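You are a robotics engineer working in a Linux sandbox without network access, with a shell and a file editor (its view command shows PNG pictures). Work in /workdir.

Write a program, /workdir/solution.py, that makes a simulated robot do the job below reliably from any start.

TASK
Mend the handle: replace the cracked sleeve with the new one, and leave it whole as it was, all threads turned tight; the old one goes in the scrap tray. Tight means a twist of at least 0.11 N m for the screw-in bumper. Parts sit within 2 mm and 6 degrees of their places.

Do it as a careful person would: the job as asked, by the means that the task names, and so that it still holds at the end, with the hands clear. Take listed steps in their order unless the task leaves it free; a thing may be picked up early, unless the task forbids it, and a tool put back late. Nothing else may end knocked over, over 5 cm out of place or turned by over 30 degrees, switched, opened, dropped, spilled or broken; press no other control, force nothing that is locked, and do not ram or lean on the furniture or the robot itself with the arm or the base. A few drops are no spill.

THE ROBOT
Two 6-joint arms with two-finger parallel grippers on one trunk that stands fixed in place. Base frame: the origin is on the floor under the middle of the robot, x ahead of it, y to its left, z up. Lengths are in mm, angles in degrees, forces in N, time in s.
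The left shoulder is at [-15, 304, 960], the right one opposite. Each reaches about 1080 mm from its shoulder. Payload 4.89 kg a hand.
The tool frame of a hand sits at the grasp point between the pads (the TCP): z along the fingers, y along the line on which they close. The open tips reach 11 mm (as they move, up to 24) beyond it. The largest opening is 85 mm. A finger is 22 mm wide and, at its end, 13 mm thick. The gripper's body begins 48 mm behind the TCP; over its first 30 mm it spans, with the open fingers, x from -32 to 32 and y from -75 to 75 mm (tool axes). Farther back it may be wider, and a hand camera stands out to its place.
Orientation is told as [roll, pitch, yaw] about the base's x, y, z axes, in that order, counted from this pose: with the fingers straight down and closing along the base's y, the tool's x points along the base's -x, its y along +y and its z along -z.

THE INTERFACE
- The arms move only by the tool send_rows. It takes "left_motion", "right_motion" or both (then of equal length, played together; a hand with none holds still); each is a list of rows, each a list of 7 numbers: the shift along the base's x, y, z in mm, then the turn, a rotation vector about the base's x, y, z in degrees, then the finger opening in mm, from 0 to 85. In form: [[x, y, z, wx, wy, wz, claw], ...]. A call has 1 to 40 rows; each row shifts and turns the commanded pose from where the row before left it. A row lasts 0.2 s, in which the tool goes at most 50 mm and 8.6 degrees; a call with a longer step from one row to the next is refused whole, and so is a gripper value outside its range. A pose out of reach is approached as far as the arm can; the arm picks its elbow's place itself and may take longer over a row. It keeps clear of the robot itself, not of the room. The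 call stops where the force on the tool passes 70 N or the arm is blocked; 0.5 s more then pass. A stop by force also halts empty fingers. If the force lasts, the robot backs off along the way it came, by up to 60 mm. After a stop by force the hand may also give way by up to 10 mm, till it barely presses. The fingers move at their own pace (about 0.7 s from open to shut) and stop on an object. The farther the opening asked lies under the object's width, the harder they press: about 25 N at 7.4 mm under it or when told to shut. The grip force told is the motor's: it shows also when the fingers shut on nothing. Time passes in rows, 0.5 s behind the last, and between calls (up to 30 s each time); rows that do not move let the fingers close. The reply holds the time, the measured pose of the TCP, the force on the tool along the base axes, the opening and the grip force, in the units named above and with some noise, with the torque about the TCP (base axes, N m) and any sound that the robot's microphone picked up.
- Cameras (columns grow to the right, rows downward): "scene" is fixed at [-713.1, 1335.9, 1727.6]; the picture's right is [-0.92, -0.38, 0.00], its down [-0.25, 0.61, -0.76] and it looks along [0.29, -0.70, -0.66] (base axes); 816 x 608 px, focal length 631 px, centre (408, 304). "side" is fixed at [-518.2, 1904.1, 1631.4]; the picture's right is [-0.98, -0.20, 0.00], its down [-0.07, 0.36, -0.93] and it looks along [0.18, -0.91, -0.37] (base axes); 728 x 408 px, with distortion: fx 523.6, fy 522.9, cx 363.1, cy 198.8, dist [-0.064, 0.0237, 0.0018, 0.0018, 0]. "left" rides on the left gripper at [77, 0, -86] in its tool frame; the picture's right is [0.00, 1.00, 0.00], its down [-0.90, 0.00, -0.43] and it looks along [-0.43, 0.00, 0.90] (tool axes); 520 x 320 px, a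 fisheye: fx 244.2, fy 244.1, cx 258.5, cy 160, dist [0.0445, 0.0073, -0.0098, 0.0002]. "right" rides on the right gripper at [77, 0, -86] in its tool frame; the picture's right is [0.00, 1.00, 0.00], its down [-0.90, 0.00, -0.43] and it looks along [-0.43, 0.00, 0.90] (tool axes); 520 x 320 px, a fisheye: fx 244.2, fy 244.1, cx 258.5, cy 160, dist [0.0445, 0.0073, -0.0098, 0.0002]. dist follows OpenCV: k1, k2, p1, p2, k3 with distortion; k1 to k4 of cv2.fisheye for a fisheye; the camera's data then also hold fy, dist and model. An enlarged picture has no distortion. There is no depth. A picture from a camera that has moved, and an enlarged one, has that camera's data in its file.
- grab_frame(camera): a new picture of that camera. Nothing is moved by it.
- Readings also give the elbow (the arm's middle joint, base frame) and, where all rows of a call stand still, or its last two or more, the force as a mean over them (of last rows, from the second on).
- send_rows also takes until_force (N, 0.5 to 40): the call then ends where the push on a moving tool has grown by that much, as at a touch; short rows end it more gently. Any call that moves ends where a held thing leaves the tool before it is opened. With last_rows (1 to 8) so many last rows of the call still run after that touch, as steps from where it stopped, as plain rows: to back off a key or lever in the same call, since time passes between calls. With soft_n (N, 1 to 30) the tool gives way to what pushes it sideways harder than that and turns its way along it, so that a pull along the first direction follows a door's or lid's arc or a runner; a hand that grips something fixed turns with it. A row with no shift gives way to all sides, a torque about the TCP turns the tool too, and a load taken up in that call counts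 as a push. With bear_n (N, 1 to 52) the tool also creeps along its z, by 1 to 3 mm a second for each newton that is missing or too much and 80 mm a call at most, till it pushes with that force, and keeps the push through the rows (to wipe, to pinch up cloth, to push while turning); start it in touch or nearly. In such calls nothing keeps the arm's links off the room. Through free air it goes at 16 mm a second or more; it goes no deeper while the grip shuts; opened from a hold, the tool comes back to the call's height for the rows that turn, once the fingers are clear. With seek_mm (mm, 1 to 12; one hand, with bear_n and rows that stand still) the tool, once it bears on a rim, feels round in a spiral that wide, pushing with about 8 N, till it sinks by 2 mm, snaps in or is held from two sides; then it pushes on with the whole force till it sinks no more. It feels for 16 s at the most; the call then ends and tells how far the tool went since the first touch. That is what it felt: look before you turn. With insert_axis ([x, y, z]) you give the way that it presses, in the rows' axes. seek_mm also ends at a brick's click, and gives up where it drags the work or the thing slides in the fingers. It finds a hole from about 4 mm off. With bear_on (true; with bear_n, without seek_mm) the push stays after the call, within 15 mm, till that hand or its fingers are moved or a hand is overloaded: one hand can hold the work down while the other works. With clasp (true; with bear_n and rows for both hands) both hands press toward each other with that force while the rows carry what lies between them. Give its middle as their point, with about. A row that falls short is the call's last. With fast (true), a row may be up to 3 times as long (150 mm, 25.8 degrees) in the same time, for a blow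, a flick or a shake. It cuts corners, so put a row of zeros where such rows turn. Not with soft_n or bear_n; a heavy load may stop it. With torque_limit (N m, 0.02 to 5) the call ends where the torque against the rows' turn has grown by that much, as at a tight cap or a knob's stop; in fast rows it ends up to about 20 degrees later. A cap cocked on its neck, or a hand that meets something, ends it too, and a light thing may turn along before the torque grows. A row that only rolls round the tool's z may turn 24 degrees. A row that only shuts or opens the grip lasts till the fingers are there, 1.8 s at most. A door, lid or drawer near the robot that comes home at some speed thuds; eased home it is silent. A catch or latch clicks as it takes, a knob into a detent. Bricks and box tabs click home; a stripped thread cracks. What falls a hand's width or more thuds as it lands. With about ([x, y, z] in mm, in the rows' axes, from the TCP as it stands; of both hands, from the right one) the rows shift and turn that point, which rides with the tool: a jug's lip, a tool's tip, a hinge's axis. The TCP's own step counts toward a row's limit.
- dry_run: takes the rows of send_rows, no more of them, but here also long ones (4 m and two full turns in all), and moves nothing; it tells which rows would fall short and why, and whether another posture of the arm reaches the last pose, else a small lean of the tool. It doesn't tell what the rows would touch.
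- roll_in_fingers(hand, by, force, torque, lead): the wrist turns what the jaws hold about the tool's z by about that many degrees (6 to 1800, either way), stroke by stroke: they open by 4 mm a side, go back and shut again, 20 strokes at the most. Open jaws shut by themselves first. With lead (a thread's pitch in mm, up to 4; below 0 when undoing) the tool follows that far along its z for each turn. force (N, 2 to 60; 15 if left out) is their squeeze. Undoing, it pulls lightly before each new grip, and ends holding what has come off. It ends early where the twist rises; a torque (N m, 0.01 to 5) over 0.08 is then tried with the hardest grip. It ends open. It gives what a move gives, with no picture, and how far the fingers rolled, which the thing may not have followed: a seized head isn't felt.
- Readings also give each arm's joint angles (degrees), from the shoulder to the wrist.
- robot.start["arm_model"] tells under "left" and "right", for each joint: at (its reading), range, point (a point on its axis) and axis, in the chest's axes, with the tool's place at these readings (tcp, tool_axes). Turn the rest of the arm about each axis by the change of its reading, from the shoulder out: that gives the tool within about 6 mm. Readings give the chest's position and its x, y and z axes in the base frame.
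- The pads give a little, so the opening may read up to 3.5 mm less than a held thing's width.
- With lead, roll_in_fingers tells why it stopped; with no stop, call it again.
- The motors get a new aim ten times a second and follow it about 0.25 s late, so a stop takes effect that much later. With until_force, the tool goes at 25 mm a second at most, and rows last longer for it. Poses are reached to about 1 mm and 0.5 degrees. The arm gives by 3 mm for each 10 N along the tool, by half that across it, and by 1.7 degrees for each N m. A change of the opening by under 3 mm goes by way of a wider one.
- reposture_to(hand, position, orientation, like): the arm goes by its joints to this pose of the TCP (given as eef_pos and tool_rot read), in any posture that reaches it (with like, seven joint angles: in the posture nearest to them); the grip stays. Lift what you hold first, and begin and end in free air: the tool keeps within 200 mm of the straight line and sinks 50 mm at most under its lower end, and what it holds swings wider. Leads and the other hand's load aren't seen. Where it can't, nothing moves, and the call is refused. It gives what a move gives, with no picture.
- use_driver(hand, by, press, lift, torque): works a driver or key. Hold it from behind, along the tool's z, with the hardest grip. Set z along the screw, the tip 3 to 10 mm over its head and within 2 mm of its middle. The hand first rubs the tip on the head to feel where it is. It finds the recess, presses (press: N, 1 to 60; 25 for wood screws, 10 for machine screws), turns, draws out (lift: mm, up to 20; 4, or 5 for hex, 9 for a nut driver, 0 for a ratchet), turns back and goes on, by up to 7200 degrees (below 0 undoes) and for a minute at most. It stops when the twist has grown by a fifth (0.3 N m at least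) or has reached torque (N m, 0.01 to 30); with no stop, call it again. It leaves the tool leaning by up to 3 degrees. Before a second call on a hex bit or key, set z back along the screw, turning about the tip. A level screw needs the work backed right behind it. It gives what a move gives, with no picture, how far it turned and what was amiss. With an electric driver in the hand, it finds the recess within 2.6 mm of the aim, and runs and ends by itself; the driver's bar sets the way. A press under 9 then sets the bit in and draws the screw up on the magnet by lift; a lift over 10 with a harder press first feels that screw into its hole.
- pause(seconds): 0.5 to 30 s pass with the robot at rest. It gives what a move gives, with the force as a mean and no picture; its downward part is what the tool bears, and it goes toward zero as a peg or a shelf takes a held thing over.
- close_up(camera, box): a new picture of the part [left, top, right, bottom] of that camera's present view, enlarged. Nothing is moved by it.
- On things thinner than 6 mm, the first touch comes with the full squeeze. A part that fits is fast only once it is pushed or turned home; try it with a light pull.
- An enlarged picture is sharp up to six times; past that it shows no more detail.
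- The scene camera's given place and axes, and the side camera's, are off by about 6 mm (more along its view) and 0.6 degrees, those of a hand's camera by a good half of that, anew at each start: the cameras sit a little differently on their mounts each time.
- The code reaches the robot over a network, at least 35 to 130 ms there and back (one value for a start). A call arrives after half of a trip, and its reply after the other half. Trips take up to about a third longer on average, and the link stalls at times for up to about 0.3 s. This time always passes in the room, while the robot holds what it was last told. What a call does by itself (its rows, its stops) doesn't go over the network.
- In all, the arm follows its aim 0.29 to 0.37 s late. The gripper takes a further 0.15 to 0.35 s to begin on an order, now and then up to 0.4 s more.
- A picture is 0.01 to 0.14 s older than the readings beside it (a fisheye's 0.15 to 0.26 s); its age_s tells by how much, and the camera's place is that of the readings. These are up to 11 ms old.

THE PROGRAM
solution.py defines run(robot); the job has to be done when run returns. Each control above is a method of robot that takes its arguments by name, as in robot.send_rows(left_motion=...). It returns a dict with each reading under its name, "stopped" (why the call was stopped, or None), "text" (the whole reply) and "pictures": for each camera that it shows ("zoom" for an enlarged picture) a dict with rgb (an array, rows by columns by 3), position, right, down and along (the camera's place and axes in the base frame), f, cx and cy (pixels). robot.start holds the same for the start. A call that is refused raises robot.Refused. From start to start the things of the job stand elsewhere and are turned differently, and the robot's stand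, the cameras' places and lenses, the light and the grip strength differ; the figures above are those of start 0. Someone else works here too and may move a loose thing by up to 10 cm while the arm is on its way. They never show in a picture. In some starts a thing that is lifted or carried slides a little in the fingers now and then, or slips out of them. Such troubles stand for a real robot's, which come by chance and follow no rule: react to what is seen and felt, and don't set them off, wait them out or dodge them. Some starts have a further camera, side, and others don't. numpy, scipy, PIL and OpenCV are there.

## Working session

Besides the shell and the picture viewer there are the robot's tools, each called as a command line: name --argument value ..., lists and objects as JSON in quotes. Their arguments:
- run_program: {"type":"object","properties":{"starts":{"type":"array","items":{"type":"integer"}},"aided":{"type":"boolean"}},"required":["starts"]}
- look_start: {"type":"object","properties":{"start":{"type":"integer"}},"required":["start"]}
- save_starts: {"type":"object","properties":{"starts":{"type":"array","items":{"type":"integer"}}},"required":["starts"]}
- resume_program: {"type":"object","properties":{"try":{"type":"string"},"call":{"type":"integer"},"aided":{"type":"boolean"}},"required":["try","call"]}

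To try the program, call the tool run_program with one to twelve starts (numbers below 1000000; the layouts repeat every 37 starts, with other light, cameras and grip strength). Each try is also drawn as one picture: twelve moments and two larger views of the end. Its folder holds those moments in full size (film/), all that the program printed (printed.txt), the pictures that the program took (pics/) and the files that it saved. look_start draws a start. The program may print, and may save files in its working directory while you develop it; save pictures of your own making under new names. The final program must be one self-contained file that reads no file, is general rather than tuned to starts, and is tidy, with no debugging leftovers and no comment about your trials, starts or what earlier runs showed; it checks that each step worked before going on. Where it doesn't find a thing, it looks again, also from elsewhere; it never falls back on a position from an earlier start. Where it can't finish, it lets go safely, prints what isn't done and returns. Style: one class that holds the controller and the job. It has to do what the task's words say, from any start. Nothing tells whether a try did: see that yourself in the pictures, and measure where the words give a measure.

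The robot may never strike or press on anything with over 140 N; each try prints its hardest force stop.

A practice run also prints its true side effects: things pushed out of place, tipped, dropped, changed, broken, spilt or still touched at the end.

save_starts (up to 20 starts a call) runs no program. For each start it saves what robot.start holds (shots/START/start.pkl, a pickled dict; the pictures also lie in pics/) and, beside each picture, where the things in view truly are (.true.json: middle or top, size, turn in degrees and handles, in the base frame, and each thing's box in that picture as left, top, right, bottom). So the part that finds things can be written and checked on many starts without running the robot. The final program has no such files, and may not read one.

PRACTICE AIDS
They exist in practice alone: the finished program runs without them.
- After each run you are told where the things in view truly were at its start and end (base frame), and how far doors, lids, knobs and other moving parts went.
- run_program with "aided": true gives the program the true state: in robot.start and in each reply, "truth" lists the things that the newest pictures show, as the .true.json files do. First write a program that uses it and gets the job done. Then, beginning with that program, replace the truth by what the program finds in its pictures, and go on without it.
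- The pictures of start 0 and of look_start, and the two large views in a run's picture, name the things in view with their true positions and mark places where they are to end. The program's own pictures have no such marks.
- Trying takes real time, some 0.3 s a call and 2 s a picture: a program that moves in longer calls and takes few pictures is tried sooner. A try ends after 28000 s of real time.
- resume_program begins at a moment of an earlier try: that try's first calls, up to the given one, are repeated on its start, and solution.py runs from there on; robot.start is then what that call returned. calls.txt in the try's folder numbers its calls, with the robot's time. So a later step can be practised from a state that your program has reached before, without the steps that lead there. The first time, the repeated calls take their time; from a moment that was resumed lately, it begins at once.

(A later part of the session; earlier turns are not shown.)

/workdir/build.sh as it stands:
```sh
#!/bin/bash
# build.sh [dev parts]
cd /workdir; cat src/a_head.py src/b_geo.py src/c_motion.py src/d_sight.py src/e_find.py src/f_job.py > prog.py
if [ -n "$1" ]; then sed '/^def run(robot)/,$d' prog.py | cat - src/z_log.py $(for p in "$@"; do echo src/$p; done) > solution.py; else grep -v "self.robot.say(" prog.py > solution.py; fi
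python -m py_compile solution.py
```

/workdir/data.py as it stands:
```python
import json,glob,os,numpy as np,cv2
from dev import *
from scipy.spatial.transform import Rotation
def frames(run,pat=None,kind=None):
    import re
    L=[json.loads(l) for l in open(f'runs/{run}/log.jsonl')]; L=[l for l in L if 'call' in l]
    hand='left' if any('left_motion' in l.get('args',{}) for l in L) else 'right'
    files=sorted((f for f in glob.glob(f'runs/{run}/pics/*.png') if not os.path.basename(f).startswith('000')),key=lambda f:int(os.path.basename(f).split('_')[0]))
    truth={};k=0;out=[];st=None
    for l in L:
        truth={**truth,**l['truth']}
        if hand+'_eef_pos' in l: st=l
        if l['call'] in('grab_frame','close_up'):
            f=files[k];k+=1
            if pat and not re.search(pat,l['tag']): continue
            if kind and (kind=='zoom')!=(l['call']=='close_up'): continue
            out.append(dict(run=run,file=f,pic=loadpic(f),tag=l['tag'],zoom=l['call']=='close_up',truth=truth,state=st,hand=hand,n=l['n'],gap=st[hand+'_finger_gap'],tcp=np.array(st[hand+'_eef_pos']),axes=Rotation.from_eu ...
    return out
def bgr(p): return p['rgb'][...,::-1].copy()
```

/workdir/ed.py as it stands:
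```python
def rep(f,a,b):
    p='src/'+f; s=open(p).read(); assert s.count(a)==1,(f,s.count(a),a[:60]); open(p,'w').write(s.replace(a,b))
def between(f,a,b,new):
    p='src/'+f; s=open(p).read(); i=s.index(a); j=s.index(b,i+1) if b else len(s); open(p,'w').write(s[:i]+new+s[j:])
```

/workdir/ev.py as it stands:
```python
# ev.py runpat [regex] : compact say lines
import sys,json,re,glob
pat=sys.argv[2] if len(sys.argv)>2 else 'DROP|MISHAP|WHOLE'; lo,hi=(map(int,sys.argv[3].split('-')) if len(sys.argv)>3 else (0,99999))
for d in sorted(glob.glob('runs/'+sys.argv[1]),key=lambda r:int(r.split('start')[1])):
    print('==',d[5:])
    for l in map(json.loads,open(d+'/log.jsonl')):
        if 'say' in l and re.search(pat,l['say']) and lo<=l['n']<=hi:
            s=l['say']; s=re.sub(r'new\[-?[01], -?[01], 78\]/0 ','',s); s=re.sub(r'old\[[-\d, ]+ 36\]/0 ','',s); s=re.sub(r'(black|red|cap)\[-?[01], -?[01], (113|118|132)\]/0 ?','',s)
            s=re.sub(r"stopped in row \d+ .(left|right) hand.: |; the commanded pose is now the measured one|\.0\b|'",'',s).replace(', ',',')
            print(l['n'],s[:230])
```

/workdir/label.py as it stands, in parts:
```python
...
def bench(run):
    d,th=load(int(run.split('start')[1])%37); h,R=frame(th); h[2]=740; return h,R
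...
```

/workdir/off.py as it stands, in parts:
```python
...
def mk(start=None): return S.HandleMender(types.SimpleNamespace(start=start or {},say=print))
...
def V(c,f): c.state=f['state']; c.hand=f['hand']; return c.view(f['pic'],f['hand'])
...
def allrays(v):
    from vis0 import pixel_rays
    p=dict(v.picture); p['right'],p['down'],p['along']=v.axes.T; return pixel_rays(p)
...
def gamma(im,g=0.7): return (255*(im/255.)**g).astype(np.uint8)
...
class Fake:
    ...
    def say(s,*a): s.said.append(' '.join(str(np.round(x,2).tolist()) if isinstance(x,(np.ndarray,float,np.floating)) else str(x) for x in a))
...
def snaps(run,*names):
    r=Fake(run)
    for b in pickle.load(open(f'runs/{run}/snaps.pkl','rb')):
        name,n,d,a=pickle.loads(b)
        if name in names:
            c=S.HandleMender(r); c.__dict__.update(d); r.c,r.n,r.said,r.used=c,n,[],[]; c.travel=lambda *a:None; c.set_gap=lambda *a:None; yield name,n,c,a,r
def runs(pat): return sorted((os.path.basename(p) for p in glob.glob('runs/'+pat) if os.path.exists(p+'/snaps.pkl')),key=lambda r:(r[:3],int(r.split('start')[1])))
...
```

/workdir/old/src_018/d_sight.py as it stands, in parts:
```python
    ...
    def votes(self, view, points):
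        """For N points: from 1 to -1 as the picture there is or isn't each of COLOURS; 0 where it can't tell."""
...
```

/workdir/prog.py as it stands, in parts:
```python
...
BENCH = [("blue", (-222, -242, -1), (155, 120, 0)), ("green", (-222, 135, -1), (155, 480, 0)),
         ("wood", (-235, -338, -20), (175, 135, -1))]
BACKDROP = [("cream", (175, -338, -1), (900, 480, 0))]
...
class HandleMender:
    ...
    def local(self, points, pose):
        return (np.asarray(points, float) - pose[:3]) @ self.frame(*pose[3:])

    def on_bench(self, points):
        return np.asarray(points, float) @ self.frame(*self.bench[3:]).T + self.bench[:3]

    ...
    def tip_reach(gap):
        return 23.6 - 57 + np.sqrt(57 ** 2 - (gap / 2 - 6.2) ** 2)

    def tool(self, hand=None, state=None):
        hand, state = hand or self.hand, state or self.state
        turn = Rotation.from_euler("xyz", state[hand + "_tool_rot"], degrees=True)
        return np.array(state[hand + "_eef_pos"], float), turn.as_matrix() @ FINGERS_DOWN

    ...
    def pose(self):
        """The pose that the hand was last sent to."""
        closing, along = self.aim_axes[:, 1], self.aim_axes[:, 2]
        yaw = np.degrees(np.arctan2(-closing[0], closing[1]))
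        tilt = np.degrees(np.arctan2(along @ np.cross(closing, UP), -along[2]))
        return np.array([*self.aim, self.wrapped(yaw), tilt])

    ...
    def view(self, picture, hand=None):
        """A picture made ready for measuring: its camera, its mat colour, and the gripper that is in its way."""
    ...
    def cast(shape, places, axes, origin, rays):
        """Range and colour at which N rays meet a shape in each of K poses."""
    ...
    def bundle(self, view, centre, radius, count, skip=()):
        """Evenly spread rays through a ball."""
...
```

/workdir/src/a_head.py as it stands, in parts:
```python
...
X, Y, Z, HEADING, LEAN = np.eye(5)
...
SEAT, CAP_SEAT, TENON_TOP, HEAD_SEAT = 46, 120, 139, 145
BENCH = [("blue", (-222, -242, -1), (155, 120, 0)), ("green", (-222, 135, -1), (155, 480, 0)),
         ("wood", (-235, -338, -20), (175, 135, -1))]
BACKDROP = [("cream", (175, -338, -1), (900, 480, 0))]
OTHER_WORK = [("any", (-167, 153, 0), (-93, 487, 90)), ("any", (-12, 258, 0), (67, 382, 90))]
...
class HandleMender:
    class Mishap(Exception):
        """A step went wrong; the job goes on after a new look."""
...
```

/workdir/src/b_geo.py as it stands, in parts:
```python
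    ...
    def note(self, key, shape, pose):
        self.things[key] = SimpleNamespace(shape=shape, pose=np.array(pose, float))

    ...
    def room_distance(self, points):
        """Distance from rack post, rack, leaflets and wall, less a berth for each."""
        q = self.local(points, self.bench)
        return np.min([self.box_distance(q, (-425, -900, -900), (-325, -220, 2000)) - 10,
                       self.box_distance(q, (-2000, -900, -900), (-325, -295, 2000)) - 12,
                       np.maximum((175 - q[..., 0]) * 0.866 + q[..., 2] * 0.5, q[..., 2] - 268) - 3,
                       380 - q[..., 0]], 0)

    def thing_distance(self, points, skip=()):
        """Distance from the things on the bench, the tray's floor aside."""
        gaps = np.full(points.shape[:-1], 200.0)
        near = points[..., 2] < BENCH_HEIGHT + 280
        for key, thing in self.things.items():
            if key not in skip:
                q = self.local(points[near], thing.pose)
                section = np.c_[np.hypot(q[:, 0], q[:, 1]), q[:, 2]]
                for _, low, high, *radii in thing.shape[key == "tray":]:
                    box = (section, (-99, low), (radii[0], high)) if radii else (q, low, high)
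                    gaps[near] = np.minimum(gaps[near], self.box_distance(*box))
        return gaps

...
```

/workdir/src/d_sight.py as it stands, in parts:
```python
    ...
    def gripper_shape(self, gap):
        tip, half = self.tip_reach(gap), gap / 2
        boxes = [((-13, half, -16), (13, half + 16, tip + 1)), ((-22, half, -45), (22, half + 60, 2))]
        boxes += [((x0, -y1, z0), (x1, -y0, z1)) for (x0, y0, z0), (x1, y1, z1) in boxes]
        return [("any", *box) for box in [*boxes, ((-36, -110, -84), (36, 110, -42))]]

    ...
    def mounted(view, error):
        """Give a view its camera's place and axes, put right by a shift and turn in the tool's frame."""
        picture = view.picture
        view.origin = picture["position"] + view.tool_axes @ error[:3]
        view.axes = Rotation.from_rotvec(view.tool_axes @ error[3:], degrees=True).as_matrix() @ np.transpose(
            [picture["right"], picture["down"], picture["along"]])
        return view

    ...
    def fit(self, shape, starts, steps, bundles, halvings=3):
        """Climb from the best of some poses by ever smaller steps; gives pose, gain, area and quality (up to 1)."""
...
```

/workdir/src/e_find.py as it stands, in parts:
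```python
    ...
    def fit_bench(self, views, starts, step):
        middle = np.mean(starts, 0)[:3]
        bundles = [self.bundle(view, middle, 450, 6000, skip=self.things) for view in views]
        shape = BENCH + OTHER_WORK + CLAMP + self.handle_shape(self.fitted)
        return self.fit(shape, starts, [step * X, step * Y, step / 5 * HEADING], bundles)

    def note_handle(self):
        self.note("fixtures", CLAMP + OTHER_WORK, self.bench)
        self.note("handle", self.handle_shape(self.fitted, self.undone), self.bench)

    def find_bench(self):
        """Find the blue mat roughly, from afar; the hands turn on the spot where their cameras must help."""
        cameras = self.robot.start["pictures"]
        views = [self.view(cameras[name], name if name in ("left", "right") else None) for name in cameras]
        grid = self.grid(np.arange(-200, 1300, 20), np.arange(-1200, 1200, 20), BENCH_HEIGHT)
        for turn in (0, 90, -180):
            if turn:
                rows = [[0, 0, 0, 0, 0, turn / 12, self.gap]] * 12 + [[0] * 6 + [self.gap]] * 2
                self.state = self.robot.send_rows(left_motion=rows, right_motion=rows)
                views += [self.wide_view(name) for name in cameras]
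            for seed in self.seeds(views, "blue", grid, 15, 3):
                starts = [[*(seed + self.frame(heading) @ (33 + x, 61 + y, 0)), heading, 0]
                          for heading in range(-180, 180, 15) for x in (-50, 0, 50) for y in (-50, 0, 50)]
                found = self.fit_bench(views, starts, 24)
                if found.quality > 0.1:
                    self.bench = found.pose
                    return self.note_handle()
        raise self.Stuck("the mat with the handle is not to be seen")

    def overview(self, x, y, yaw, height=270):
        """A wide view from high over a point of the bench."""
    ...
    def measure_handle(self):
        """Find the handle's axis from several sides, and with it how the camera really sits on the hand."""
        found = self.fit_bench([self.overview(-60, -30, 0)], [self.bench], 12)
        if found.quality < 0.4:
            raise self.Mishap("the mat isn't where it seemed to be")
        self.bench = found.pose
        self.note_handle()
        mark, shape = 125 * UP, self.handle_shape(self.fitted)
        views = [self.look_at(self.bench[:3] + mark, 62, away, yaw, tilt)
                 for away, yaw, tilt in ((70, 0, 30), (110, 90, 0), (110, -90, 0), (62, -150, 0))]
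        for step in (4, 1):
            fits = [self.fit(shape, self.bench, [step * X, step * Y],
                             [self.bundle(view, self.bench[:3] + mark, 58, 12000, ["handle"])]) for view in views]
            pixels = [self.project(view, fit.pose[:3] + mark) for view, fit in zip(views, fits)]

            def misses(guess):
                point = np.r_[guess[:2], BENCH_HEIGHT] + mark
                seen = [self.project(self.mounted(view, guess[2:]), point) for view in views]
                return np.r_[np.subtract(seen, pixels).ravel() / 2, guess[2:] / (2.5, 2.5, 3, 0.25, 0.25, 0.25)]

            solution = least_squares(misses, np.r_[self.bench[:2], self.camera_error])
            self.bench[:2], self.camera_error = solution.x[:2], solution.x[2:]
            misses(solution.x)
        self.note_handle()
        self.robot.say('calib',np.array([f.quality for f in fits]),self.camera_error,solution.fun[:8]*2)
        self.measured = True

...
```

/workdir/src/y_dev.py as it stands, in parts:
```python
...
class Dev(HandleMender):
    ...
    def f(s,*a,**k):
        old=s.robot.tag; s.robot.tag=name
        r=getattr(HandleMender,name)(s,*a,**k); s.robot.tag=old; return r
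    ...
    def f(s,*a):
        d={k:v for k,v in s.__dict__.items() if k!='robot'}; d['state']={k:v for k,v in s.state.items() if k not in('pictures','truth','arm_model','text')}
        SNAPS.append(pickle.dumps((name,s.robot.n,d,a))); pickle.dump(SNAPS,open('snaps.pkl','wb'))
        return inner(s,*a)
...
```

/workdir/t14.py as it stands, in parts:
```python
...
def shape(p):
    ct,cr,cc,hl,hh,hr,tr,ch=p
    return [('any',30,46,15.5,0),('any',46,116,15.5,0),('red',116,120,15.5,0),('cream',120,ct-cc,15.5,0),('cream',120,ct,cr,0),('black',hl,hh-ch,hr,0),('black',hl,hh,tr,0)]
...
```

View /workdir/v/a.png

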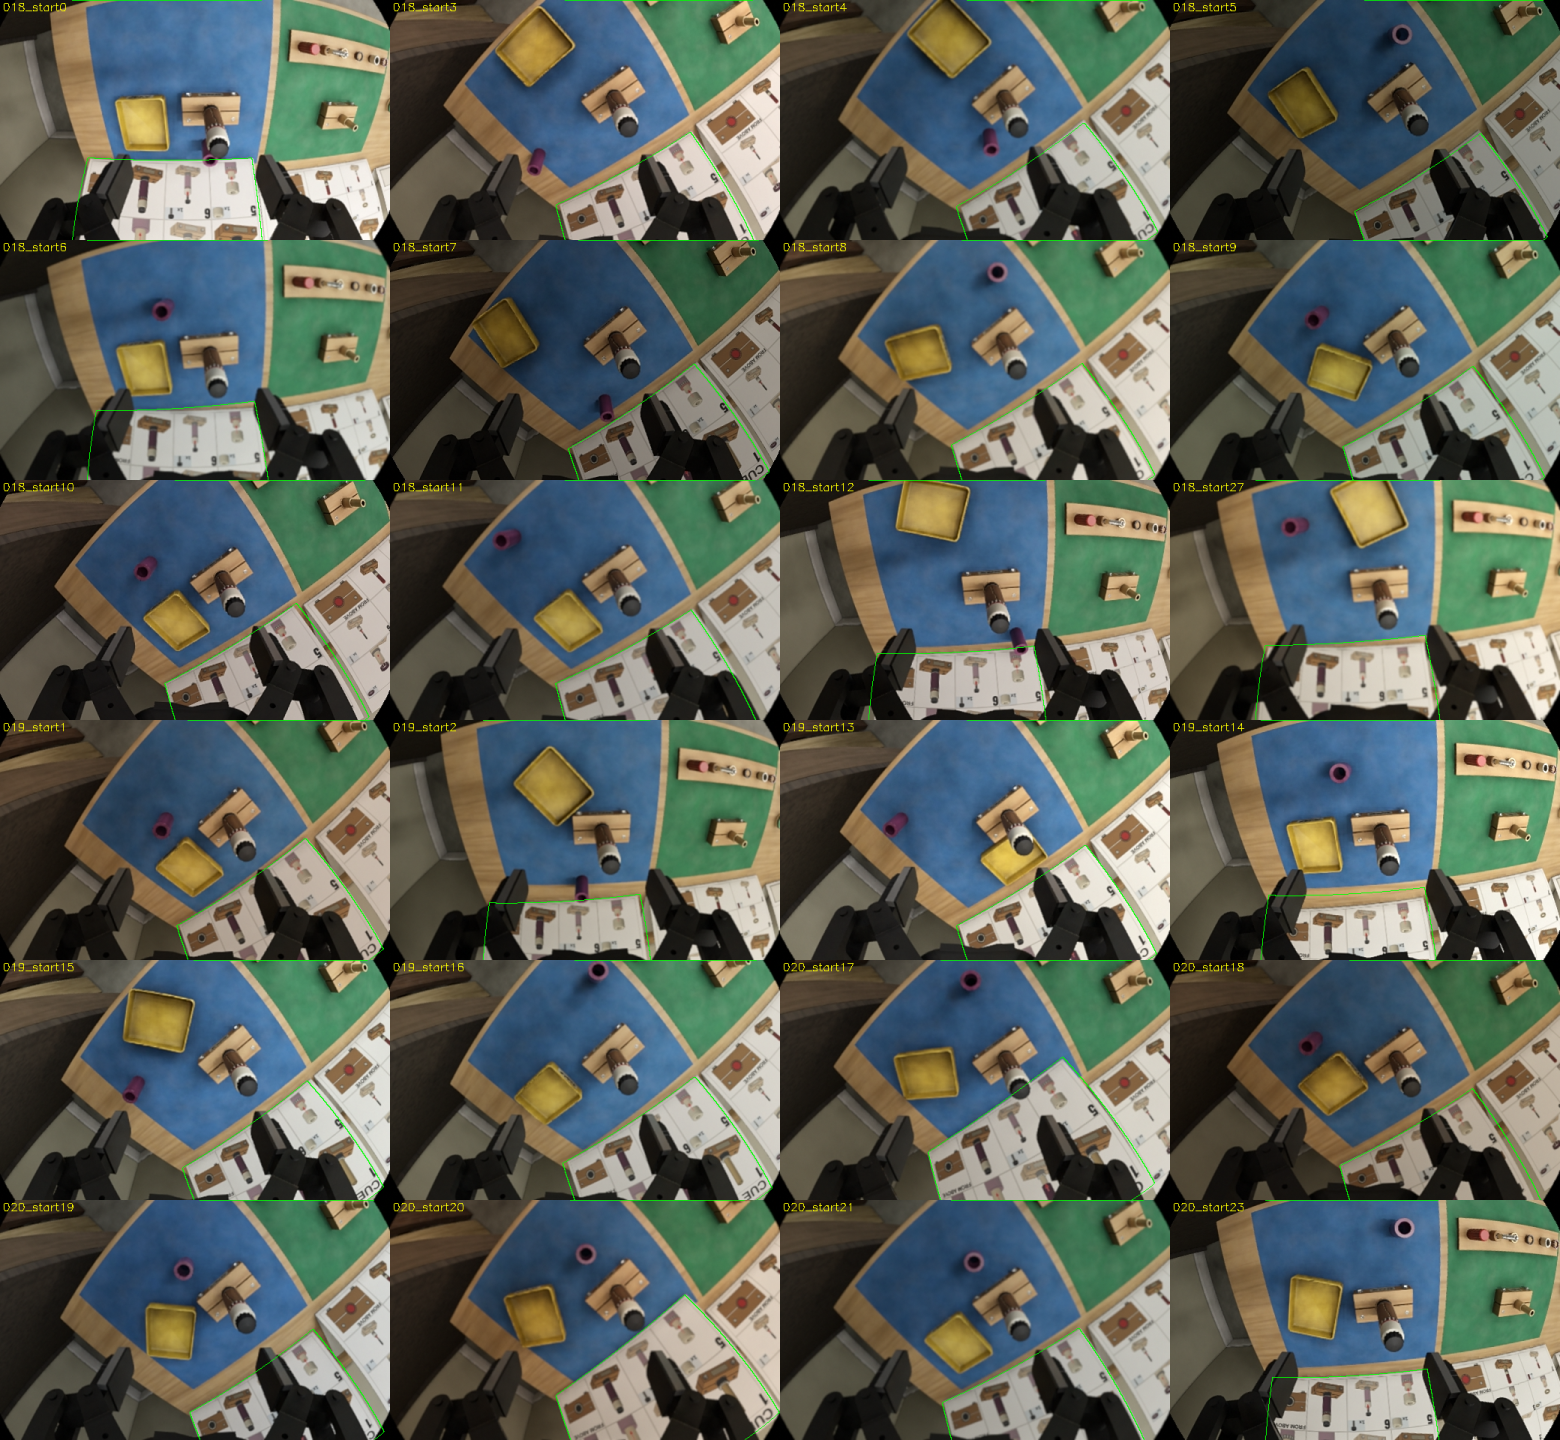

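```bash
cd /workdir && grep -n "BACKDROP" prog.py off.py data.py; python - <<'E'
from off import *
S.BENCH[2]=("wood", (-235, -338, -20), (380, 135, -1)); S.BACKDROP.clear()
for name,n,c,a,r in snaps('020_start19','inspect_handle'):
    print(list(c.things)); f=next(f for f in r.fs if not f['zoom']); c.state=f['state']; v=c.view(f['pic'],c.hand)
    print([ (k,len(t.shape)) for k,t in c.things.items()], c.things['fixtures'].shape)
    b=c.bundle(v,c.on_bench([160,-110,0]),170,6000)
    p=c.local(b.origin+b.rays*b.limit[:,None],c.bench); print(np.nanpercentile(p,[0,25,50,75,100],axis=0))
    print((b.votes[:,6]!=0).mean())
    break
E
```

```text
prog.py:38:BACKDROP = [("cream", (175, -338, -1), (900, 480, 0))]
prog.py:534:        known = [(thing.shape + (BENCH + BACKDROP) * (key == "fixtures"), thing.pose[:3], self.frame(*thing.pose[3:]))
['fixtures', 'handle']
[('fixtures', 4), ('handle', 10)] [('wood', (-30, -56, 0), (30, 56, 30)), ('any', (-37, -50, 8), (-30, 50, 22)), ('any', (-167, 153, 0), (-93, 487, 90)), ('any', (-12, 258, 0), (67, 382, 90))]
[[ -94.16 -243.84   -1.  ]
 [ -79.52  -71.58   -0.  ]
 [ -41.78   -1.83  271.39]
 [  64.93    8.56  319.71]
 [ 211.02   50.35  332.59]]
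0.9791666666666666
```

```bash
cd /workdir && cat > t18.py <<'E'
from off import *
import cv2
def gs(c,gap):
    tip, half = c.tip_reach(gap), gap / 2
    boxes = [((-13, half, -16), (13, half + 16, tip + 1)), ((-22, half, -45), (22, half + 45, -8)), ((-22, 14, -60), (22, half + 30, -32))]
    boxes += [((x0, -y1, z0), (x1, -y0, z1)) for (x0, y0, z0), (x1, y1, z1) in boxes]
    return [("any", *box) for box in [*boxes, ((-36, -110, -84), (36, 110, -57))]]
tiles=[]
fs=[f for f in frames('020_start17') if not f['zoom']]
seen=set()
for f in fs:
    g=round(f['state'][f['hand']+'_finger_gap']/10)
    if g in seen: continue
    seen.add(g); c=mk(); v=V(c,f); tcp,axes=c.tool(); r=allrays(v); im=gamma(bgr(f['pic']),0.6)
    for sh,col in((v.blocks[0][0],(0,0,255)),(gs(c,f['state'][f['hand']+'_finger_gap']),(0,255,0))):
        t,l=c.cast(sh,tcp[None],axes[None],v.origin,r); l=l.reshape(im.shape[:2]); e=(l!=np.roll(l,1,0))|(l!=np.roll(l,1,1)); im[e]=col
    tiles.append(im)
cv2.imwrite('v/a.png',np.hstack(tiles[:3]))
E
python t18.py
```

```text
(no output)
```

View /workdir/v/a.png

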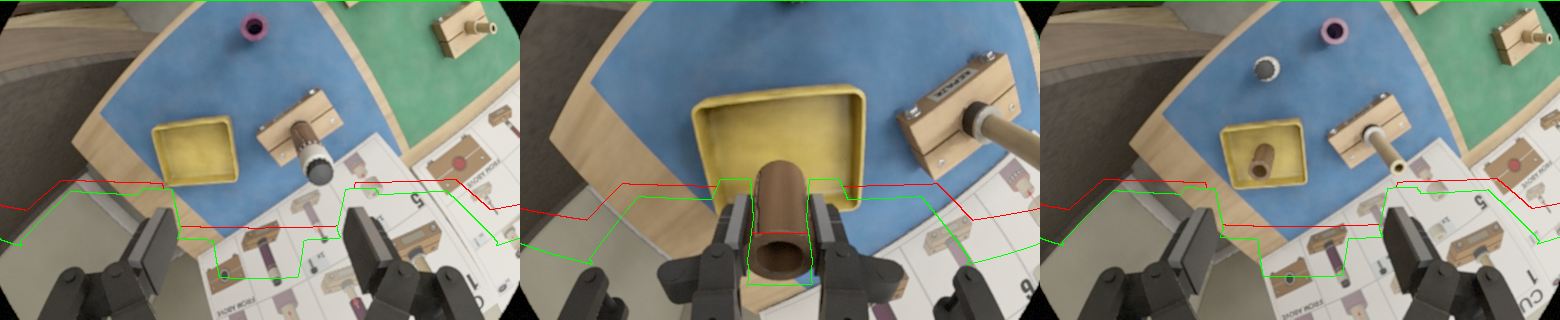

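```bash
cd /workdir && python - <<'E'
import re
s=open('t18.py').read()
s=s.replace("boxes = [((-13, half, -16), (13, half + 16, tip + 1)), ((-22, half, -45), (22, half + 45, -8)), ((-22, 14, -60), (22, half + 30, -32))]","boxes = [((-13, half, -30), (13, half + 16, tip + 1)), ((-20, half + 2, -70), (20, 80, tip - 36)), ((-20, half / 2 + 4, -70), (20, 80, -45))]")
s=s.replace("[*boxes, ((-36, -110, -84), (36, 110, -57))]","boxes")
open('t18.py','w').write(s)
E
python t18.py
```

```text
(no output)
```

View /workdir/v/a.png

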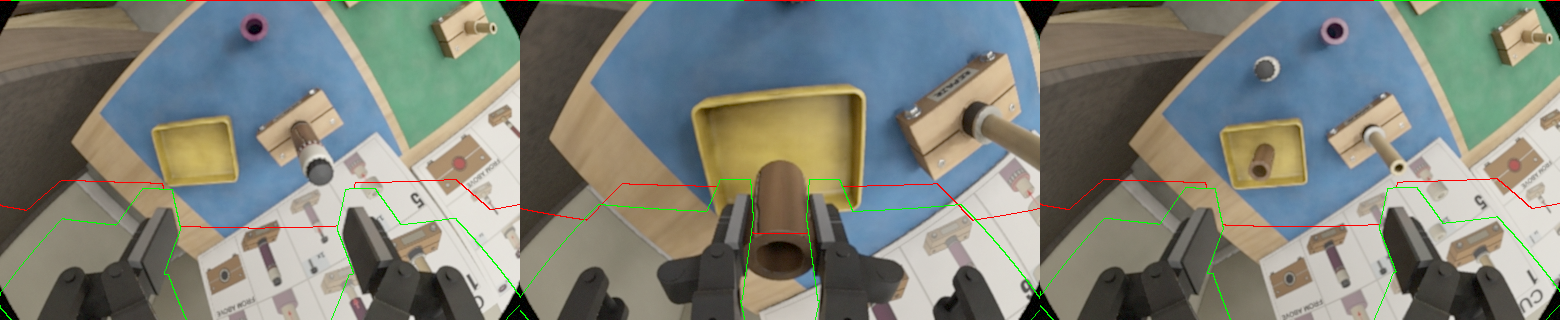

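```bash
cd /workdir && cp -r src old/src_020 && python - <<'E'
from ed import *
rep('d_sight.py','''        boxes = [((-13, half, -16), (13, half + 16, tip + 1)), ((-22, half, -45), (22, half + 60, 2))]
        boxes += [((x0, -y1, z0), (x1, -y0, z1)) for (x0, y0, z0), (x1, y1, z1) in boxes]
        return [("any", *box) for box in [*boxes, ((-36, -110, -84), (36, 110, -42))]]''',
'''        boxes = [("any", (-13, half, -30), (13, half + 16, tip + 1)), ("any", (-21, half, -70), (21, 80, tip - 34))]
        return boxes + [("any", (x0, -y1, z0), (x1, -y0, z1)) for _, (x0, y0, z0), (x1, y1, z1) in boxes]''')
rep('d_sight.py','(BENCH + BACKDROP) * (key == "fixtures")','BENCH * (key == "fixtures")')
rep('a_head.py','''(175, 135, -1))]
BACKDROP = [("cream", (175, -338, -1), (900, 480, 0))]''','''(380, 135, -1))]
LEAFLET = [("cream", (0, -215, 0), (30, 215, 308))]''')
rep('b_geo.py','''"""Distance from rack post, rack, leaflets and wall, less a berth for each."""''','''"""Distance from rack post, rack and wall, less a berth for each."""''')
rep('b_geo.py','''                       np.maximum((175 - q[..., 0]) * 0.866 + q[..., 2] * 0.5, q[..., 2] - 268) - 3,
''','')
rep('b_geo.py','BENCH_HEIGHT + 280','BENCH_HEIGHT + 350')
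rep('e_find.py','''    def find_bench(self):''','''    def leaflet_pose(self, x, y=-110):
        return np.r_[self.on_bench([x, y, 0]), self.bench[3], -30]

    def note_leaflets(self, view):
        """Measure how near the handle's leaflet stands, and note it and its neighbour with a berth."""
        bundles = [self.bundle(view, self.on_bench([160, -110, 0]), 170, 6000, skip=self.things.keys() - {"fixtures", "handle"})]
        away = self.leaflet_pose(1) - self.leaflet_pose(0)
        found = self.fit(LEAFLET, [self.leaflet_pose(x) for x in range(60, 260, 15)], [8 * away, 3 * HEADING], bundles)
        self.robot.say('leaflet',self.local(found.pose[:3],self.bench),found.pose[3]-self.bench[3],found.quality,found.area)
        self.note("leaflet", LEAFLET, found.pose - 6 * away if found.quality > 0.3 else self.leaflet_pose(90))
        self.note("other leaflet", LEAFLET, self.leaflet_pose(180, 335))

    def find_bench(self):''')
rep('e_find.py','''        found = self.fit_bench([self.overview(-60, -30, 0)], [self.bench], 12)
        if found.quality < 0.4:
            raise self.Mishap("the mat isn't where it seemed to be")
        self.bench = found.pose
        self.note_handle()
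''','''        wide = self.overview(-60, -30, 0)
        found = self.fit_bench([wide], [self.bench], 12)
        if found.quality < 0.4:
            raise self.Mishap("the mat isn't where it seemed to be")
        self.bench = found.pose
        self.note_handle()
        self.note_leaflets(wide)
''')
rep('e_find.py','''        self.note_handle()
        self.robot.say('calib\'''','''        self.note_handle()
        self.note_leaflets(self.mounted(wide, self.camera_error))
        self.robot.say('calib\'''')
E
./build.sh y_dev.py; cat t9.py; cat > t17.py <<'E'
from off import *
import cv2
tiles=[]
for run in runs('018*')+runs('019*')+runs('020*'):
    for name,n,c,a,r in snaps(run,'inspect_handle'):
        f=next(f for f in r.fs if not f['zoom']); c.state=f['state']; v=c.view(f['pic'],c.hand); c.note_handle()
        fb=c.fit_bench([v],[c.bench+[10,-10,0,2,0]],12)
        c.note_leaflets(v); print(run,r.said[-1],'bench',(fb.pose-c.bench).round(1),round(fb.quality,2)); break
E
python t17.py
```

```text
from off import *
for s in range(37):
    c,d,th,b=shot(s); t0=time.time(); log=[]; fb=c.fit_bench
    def spy(*a): r=fb(*a); log.append(round(r.quality,2)); return r
    c.fit_bench=spy
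    try: c.find_bench(); print(s,(c.bench-b)[[0,1,3]],log,round(time.time()-t0,1),end=' | ')
    except Exception as e: print(s,'FAIL',repr(e)[:40],log,end=' | ')
018_start0 leaflet [135.0, -110.0, 0.0] 0.38 0.72 41824.86 bench [-3.5 -1.   0.   0.2  0. ] 0.47
018_start3 leaflet [191.0, -110.0, 0.0] -1.12 0.67 25497.43 bench [-0.5  0.5  0.  -0.4  0. ] 0.48
018_start4 leaflet [188.0, -110.0, 0.0] 1.5 0.66 22213.78 bench [-0.5  0.5  0.  -0.1  0. ] 0.46
018_start5 leaflet [221.0, -110.0, 0.0] 2.62 0.64 19777.53 bench [-2.  -1.   0.  -0.1  0. ] 0.51
018_start6 leaflet [155.0, -110.0, 0.0] 0.38 0.75 41522.22 bench [ 1.  -1.   0.   0.2  0. ] 0.51
018_start7 leaflet [188.0, -110.0, 0.0] -0.38 0.65 24211.21 bench [ 1.   0.5  0.  -0.4  0. ] 0.47
018_start8 leaflet [173.0, -110.0, 0.0] -2.62 0.64 28493.56 bench [-2.  -2.5  0.  -0.1  0. ] 0.45
018_start9 leaflet [188.0, -110.0, 0.0] -0.75 0.69 25134.26 bench [-0.5  2.   0.  -0.1  0. ] 0.51
018_start10 leaflet [170.0, -110.0, 0.0] 0.0 0.62 30233.75 bench [-0.5 -2.5  0.  -1.   0. ] 0.53
018_start11 leaflet [187.0, -110.0, 0.0] -2.25 0.71 28584.36 bench [-0.5  0.5  0.  -0.1  0. ] 0.52
018_start12 leaflet [173.0, -110.0, 0.0] -0.38 0.73 36120.1 bench [-2.   0.5  0.  -0.1  0. ] 0.48
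018_start27 leaflet [152.0, -110.0, 0.0] 0.38 0.66 41068.26 bench [-0.5 -2.5  0.   0.2  0. ] 0.41
019_start1 leaflet [163.0, -110.0, 0.0] -2.25 0.66 28387.64 bench [-2.   2.   0.  -0.1  0. ] 0.5
019_start2 leaflet [208.0, -110.0, 0.0] 3.38 0.76 28614.62 bench [-0.5 -2.5  0.   0.5  0. ] 0.54
019_start13 leaflet [191.0, -110.0, 0.0] -0.75 0.61 24180.94 bench [ 2.5  0.5  0.  -0.4  0. ] 0.57
019_start14 leaflet [225.0, -110.0, 0.0] 3.0 0.72 27600.78 bench [ 1.   0.5  0.  -0.1  0. ] 0.6
019_start15 leaflet [189.0, -110.0, 0.0] 0.38 0.64 22894.72 bench [-0.5 -1.   0.   0.2  0. ] 0.47
019_start16 leaflet [164.0, -110.0, 0.0] -5.25 0.66 28796.2 bench [-2.   0.5  0.  -0.7  0. ] 0.45
020_start17 leaflet [97.0, -110.0, 0.0] 3.75 0.78 51645.53 bench [-3.5  2.   0.  -0.7  0. ] 0.32
020_start18 leaflet [186.0, -110.0, 0.0] -2.25 0.57 27192.21 bench [ 1.  -1.   0.   0.2  0. ] 0.48
020_start19 leaflet [226.0, -110.0, 0.0] -0.75 0.62 17295.88 bench [-2.   0.5  0.  -0.7  0. ] 0.59
020_start20 leaflet [117.0, -110.0, 0.0] 0.0 0.75 42218.29 bench [-3.5  0.5  0.  -0.4  0. ] 0.32
020_start21 leaflet [172.0, -110.0, 0.0] -2.25 0.72 30324.54 bench [-0.5 -1.   0.   0.5  0. ] 0.52
020_start23 leaflet [194.0, -110.0, 0.0] -0.38 0.75 34576.63 bench [-0.5 -1.   0.   0.2  0. ] 0.54
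```

```bash
cd /workdir && python - <<'E'
from ed import *
rep('a_head.py','''BENCH = [("blue", (-222, -242, -1), (155, 120, 0)), ("green", (-222, 135, -1), (155, 480, 0)),
         ("wood", (-235, -338, -20), (380, 135, -1))]''','''MATS = [("blue", (-222, -242, -1), (155, 120, 0)), ("green", (-222, 135, -1), (155, 480, 0))]
BENCH_TOP = [("wood", (-235, -338, -20), (130, 480, -1)), ("wood", (130, -338, -20), (380, 480, -1))]''')
rep('d_sight.py','BENCH * (key == "fixtures")','(MATS + BENCH_TOP) * (key == "fixtures")')
rep('e_find.py','shape = BENCH + OTHER_WORK','shape = MATS + BENCH_TOP[:1] + OTHER_WORK')
E
./build.sh y_dev.py; python t17.py | awk '{print $1,$NF,$(NF-5),$(NF-4),$(NF-3)}' | tr '\n' '|'; echo; python t9.py
```

```text
018_start0 0.68 -1. 0. 0.2|018_start3 0.65 -1. 0. -0.1|018_start4 0.63 -1. 0. -0.1|018_start5 0.64 -1. 0. -0.1|018_start6 0.74 -1. 0. 0.2|018_start7 0.66 0.5 0. -0.4|018_start8 0.66 -2.5 0. -0.1|018_start9 0.7 2. 0. -0.4|018_start10 0.73 -2.5 0. -1.|018_start11 0.72 -1. 0. 0.2|018_start12 0.68 0.5 0. -0.1|018_start27 0.64 -2.5 0. 0.2|019_start1 0.72 2. 0. -0.1|019_start2 0.71 -1. 0. 0.8|019_start13 0.76 0.5 0. -0.4|019_start14 0.75 0.5 0. -0.1|019_start15 0.65 -1. 0. 0.2|019_start16 0.69 0.5 0. -0.7|020_start17 0.57 2. 0. -0.7|020_start18 0.65 -1. 0. 0.2|020_start19 0.72 0.5 0. -0.7|020_start20 0.58 -1. 0. -0.4|020_start21 0.72 -1. 0. 0.5|020_start23 0.74 -1. 0. 0.2|
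0 [-2. -1.  0.] [np.float64(0.34)] 3.0 | 1 [-8.09 -3.53  1.2 ] [np.float64(0.48)] 3.2 | 2 [-1.  -3.   0.6] [np.float64(0.38)] 3.5 | 3 [ 1.2  -2.24 -0.6 ] [np.float64(0.37)] 3.2 | 4 [-9.15 -0.89  0.  ] [np.float64(0.49)] 3.5 | 5 [-0.8  -3.24  0.6 ] [np.float64(0.55)] 3.6 | 6 [-8.   3.   0.6] [np.float64(0.41)] 4.0 | 7 [-4.44  0.11  0.6 ] [np.float64(0.44)] 3.4 | 8 [-7.44  6.11  0.6 ] [np.float64(0.46)] 4.0 | 9 [-2.44  2.11  0.  ] [np.float64(0.54)] 3.6 | 10 [-4.09  2.47  0.  ] [np.float64(0.57)] 3.1 | 11 [-1.44 -0.89  0.  ] [np.float64(0.51)] 3.5 | 12 [-2.  2.  0.] [np.float64(0.41)] 3.4 | 13 [-6.44  1.11 -0.6 ] [np.float64(0.4)] 3.5 | 14 [-3.   3.   0.6] [np.float64(0.54)] 3.0 | 15 [-3.8  -8.24  0.  ] [np.float64(0.35)] 3.4 | 16 [-0.44  2.82  0.  ] [np.float64(0.43)] 3.2 | 17 [-0.09  1.47  0.  ] [np.float64(0.4)] 3.2 | 18 [-1.44 -2.89  0.  ] [np.float64(0.56)] 3.2 | 19 [-4.44 -0.89 -0.6 ] [np.float64(0.42)] 3.8 | 20 [-2.09 -1.53  0.  ] [np.float64(0.49)] 3.1 | 21 [-7.09 -3.53  0.  ] [np.float64(0.64)] 3.2 | 22 [-5.44 -2.89  0.  ] [np.float64(0.52)] 3.1 | 23 [ 2.  -3.   0.6] [np.float64(0.39)] 3.1 | 24 [-1.8   0.47  0.  ] [np.float64(0.44)] 3.3 | 25 [-6.8   0.76  0.  ] [np.float64(0.38)] 3.0 | 26 [-5.8  -4.53 -0.6 ] [np.float64(0.47)] 3.5 | 27 [-4.  1.  0.] [np.float64(0.33)] 3.0 | 28 [ 0.91 -8.53  0.  ] [np.float64(0.43)] 3.2 | 29 [-6.15 -5.89  0.6 ] [np.float64(0.42)] 2.9 | 30 [-3.09 -3.53  0.  ] [np.float64(0.4)] 2.9 | 31 [-2. -3.  0.] [np.float64(0.48)] 2.7 | 32 [-4.   3.   1.2] [np.float64(0.33)] 2.9 | 33 [-9.44 -3.89  0.  ] [np.float64(0.42)] 2.9 | 34 [-1.44  3.11  0.  ] [np.float64(0.49)] 3.1 | 35 [-6.44 -1.89  0.  ] [np.float64(0.54)] 2.8 | 36 [ 2.56 -1.89  0.  ] [np.float64(0.48)] 2.8 | 
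```

```bash
cd /workdir && sed -i 's/if found.quality > 0.1:/if found.quality > 0.15:/' src/e_find.py && cat showlog.py && python ev.py 020_start23 'DROP|MISHAP|WHOLE|put on|sought|hover|ERR|examine|inspect' 330-560
```

```text
import sys,json,numpy as np,re
d=sys.argv[1]; pat=sys.argv[2] if len(sys.argv)>2 else '.'; parts=sys.argv[3] if len(sys.argv)>3 else ''
AB={'n':'sleeve','o':'cracked sleeve','k':'black stitch ring','r':'red trim ring','c':'cream butt cap','b':'screw-in bumper','t':'scrap tray'}
L=[json.loads(l) for l in open(f'runs/{d}/log.jsonl')]
hand='left' if any('left_motion' in l.get('args',{}) for l in L) else 'right'
lo,hi=(map(int,sys.argv[4].split('-')) if len(sys.argv)>4 else (0,9999))
f=lambda v:','.join('%g'%x for x in v)
for l in L:
    if not lo<=l['n']<=hi: continue
    if 'say' in l:
        print('  #',l['n'],l['say']); continue
    if not re.search(pat,l['tag']+' '+l['call']): continue
    a=dict(l['args']); m=a.pop(hand+'_motion',None); a.pop('camera',None); a.pop('hand',None)
    o=[l['n'],l['tag']]
    if m: o+=['[%s]'%f(m)]
    else: o+=[l['call'][:4]]
    if a: o+=[' '.join('%s=%s'%kv for kv in a.items())]
    if hand+'_eef_pos' in l: o+=['t%.0f'%l['clock'],'p',f(l[hand+'_eef_pos']),'y%.0f'%l[hand+'_tool_rot'][2],'F',f(l[hand+'_contact_force']),'T%g'%l[hand+'_wrist_torque'][2],'g%g/%g'%(l[hand+'_finger_gap'],l[hand+'_grip_force'])]
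    if l.get('stopped'): o+=['STOP',re.sub(r'stopped in row|.(right|left) hand.|the commanded pose.*|changed by as much as was asked','',l['stopped'])[:150]]
    ex=[e for e in l['extra'] if not e.startswith(('The force is','A new pic','picture','Picture'))]
    if ex and l['call'] not in('grab_frame','close_up','start'): o+=[str(ex)[:300]]
    for p in parts:
        t=l['truth'].get(AB[p])
        if t: o+=['|'+p,f(t.get('centre',t.get('top')))+('' if not t.get('tilt') else ' t%g'%t['tilt'])+(' y%g'%t['yaw'] if p=='b' else '')]
    print(*o)
== 020_start23
339 ERR load black [0.33,-0.64,-0.4] tilt 0
340 DROP black at [-106,-19,107]
340 MISHAP put_on test drop tcp [-106,-19,131] 21.7 black[-106,-17,3]/0 red[-106,-17,8]/0 cap[-107,-19,22]/0 bumper[-107,-20,26]/0
345 inspect (new,) 0 0.84 [-1.25,1.25]
351 examine cap (black,red,cap,bumper) [-106.5,-17.49,17.5] [0,0] 0.86 3250.42 [(2564,2,0),(2674,3,0),(2800,4,0)]
354 hover (black,red,cap,bumper) 0.88 1361.1 [-0.75,-1,0] [-6.34,0]
369 ERR load black [0.66,0.24,0.8] tilt 0
370 ERR load black [-1.03,0.11,0.59] tilt 0
373 put on black 25.01
375 sought [-1.3,-0.25,-0.19]
375 ERR load black [0.83,0.01,0.7] tilt 0
381 inspect (new,black,red,cap,bumper) 10.25 0.92 [-0.75,0.75]
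383 WHOLE 2 bumper[0,0,144]/0
400 ERR load black [-0.38,0.27,0.2] tilt 0
401 DROP black at [-92,21,173]
401 MISHAP set_down test drop tcp [-92,21,197] 21.5 black[-97,25,3]/0 red[-97,25,8]/0 cap[-92,25,22]/0 bumper[-92,25,26]/7
406 inspect (new,) 0 0.71 [-0.75,-0.75]
412 examine cap (black,red,cap,bumper) [-91.49,25,17.5] [0,0] 0.73 3282.08 [(2244,2,0),(2401,3,0),(2403,4,0)]
415 hover (black,red,cap,bumper) 0.89 1356.38 [2.5,1,0] [-6.34,-0]
426 ERR load black [-1.85,-0.39,0.7] tilt 0
427 ERR load black [-1.57,-0.63,-0.1] tilt 0
429 put on black 27
431 sought [-3.23,-0.84,28.2]
431 ERR load black [-1.26,-0.37,-0.69] tilt 0
439 put on black 27.6
441 sought [5.77,-0.54,16.8]
441 ERR load black [-1.15,-0.02,0.67] tilt 0
445 put on black 26.6
447 sought [0.6,-0.4,17.8]
447 ERR load black [-1.78,-0.35,-0.33] tilt 0
451 put on black 16.9
453 sought [1.1,-0.8,17.2]
453 ERR load black [-3.1,-1.01,0.34] tilt 0
454 MISHAP put_on the stitch ring wont go onto the handle tcp [8,1,175] 30.3 black[1,2,154]/1 red[1,2,159]/1 cap[5,1,174]/2 bumper[5,1,176]/2
456 ERR load black [-2.28,-0.04,-3.08] tilt 0
464 inspect (new,) 0 0.84 [0.25,-0.25]
469 hover (black,red,cap,bumper) 0.86 1359.52 [-2,2.25,0] [-6.34,0]
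486 ERR load black [0.61,0.03,-5.9] tilt 0
487 ERR load black [-0.58,0.44,-19.3] tilt 0
489 put on black 35.4
491 sought [-1.7,0.15,20.7]
491 ERR load black [0.31,0.22,-21.19] tilt 0
494 put on black 20.4
496 sought [2.1,-0.9,19.1]
496 ERR load black [-0.68,-0.37,-19.61] tilt 0
501 put on black 36.4
503 sought [-0.2,0.5,20.1]
503 ERR load black [-0.71,0.29,-20.59] tilt 0
506 put on black 36.9
508 sought [-1.3,-0.4,21]
508 ERR load black [0.48,-0.4,-21.49] tilt 0
509 MISHAP put_on the stitch ring wont go onto the handle tcp [0,-1,176] 30 black[-54,-20,3]/0 red[-123,-38,2]/0 cap[0,0,152]/1 bumper[0,0,154]/1
512 ERR load black [0.37,0.02,-20.6] tilt 0
513 MISHAP set_down something lies where the load was to go tcp [-120,-40,76] 30 black[-54,-20,3]/0 red[-123,-38,2]/0 cap[-120,-40,52]/0 bumper[-120,-40,54]/0
516 ERR load black [1.11,0.35,-21.7] tilt 0
523 inspect (new,) 0 0.77 [0,1.5]
528 hover (black,red,cap,bumper) 0.88 1353.24 [1,0.25,0] [-6.34,-0]
545 ERR load black [0.2,0.46,-11.8] tilt 0
546 MISHAP put_on the held thing left the tool tcp [-59,18,183] 24.1 black[-54,-20,3]/0 red[-123,-38,2]/0 cap[-116,45,15]/90 bumper[-114,48,15]/95
551 inspect (new,) 0 0.8 [0.5,0.75]
557 examine cap (cap,bumper) [-115.47,45.5,15.5] [238.5,90] 0.77 2553.74 [(1207,1,180),(1448,1,90),(1956,2,90)]
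```

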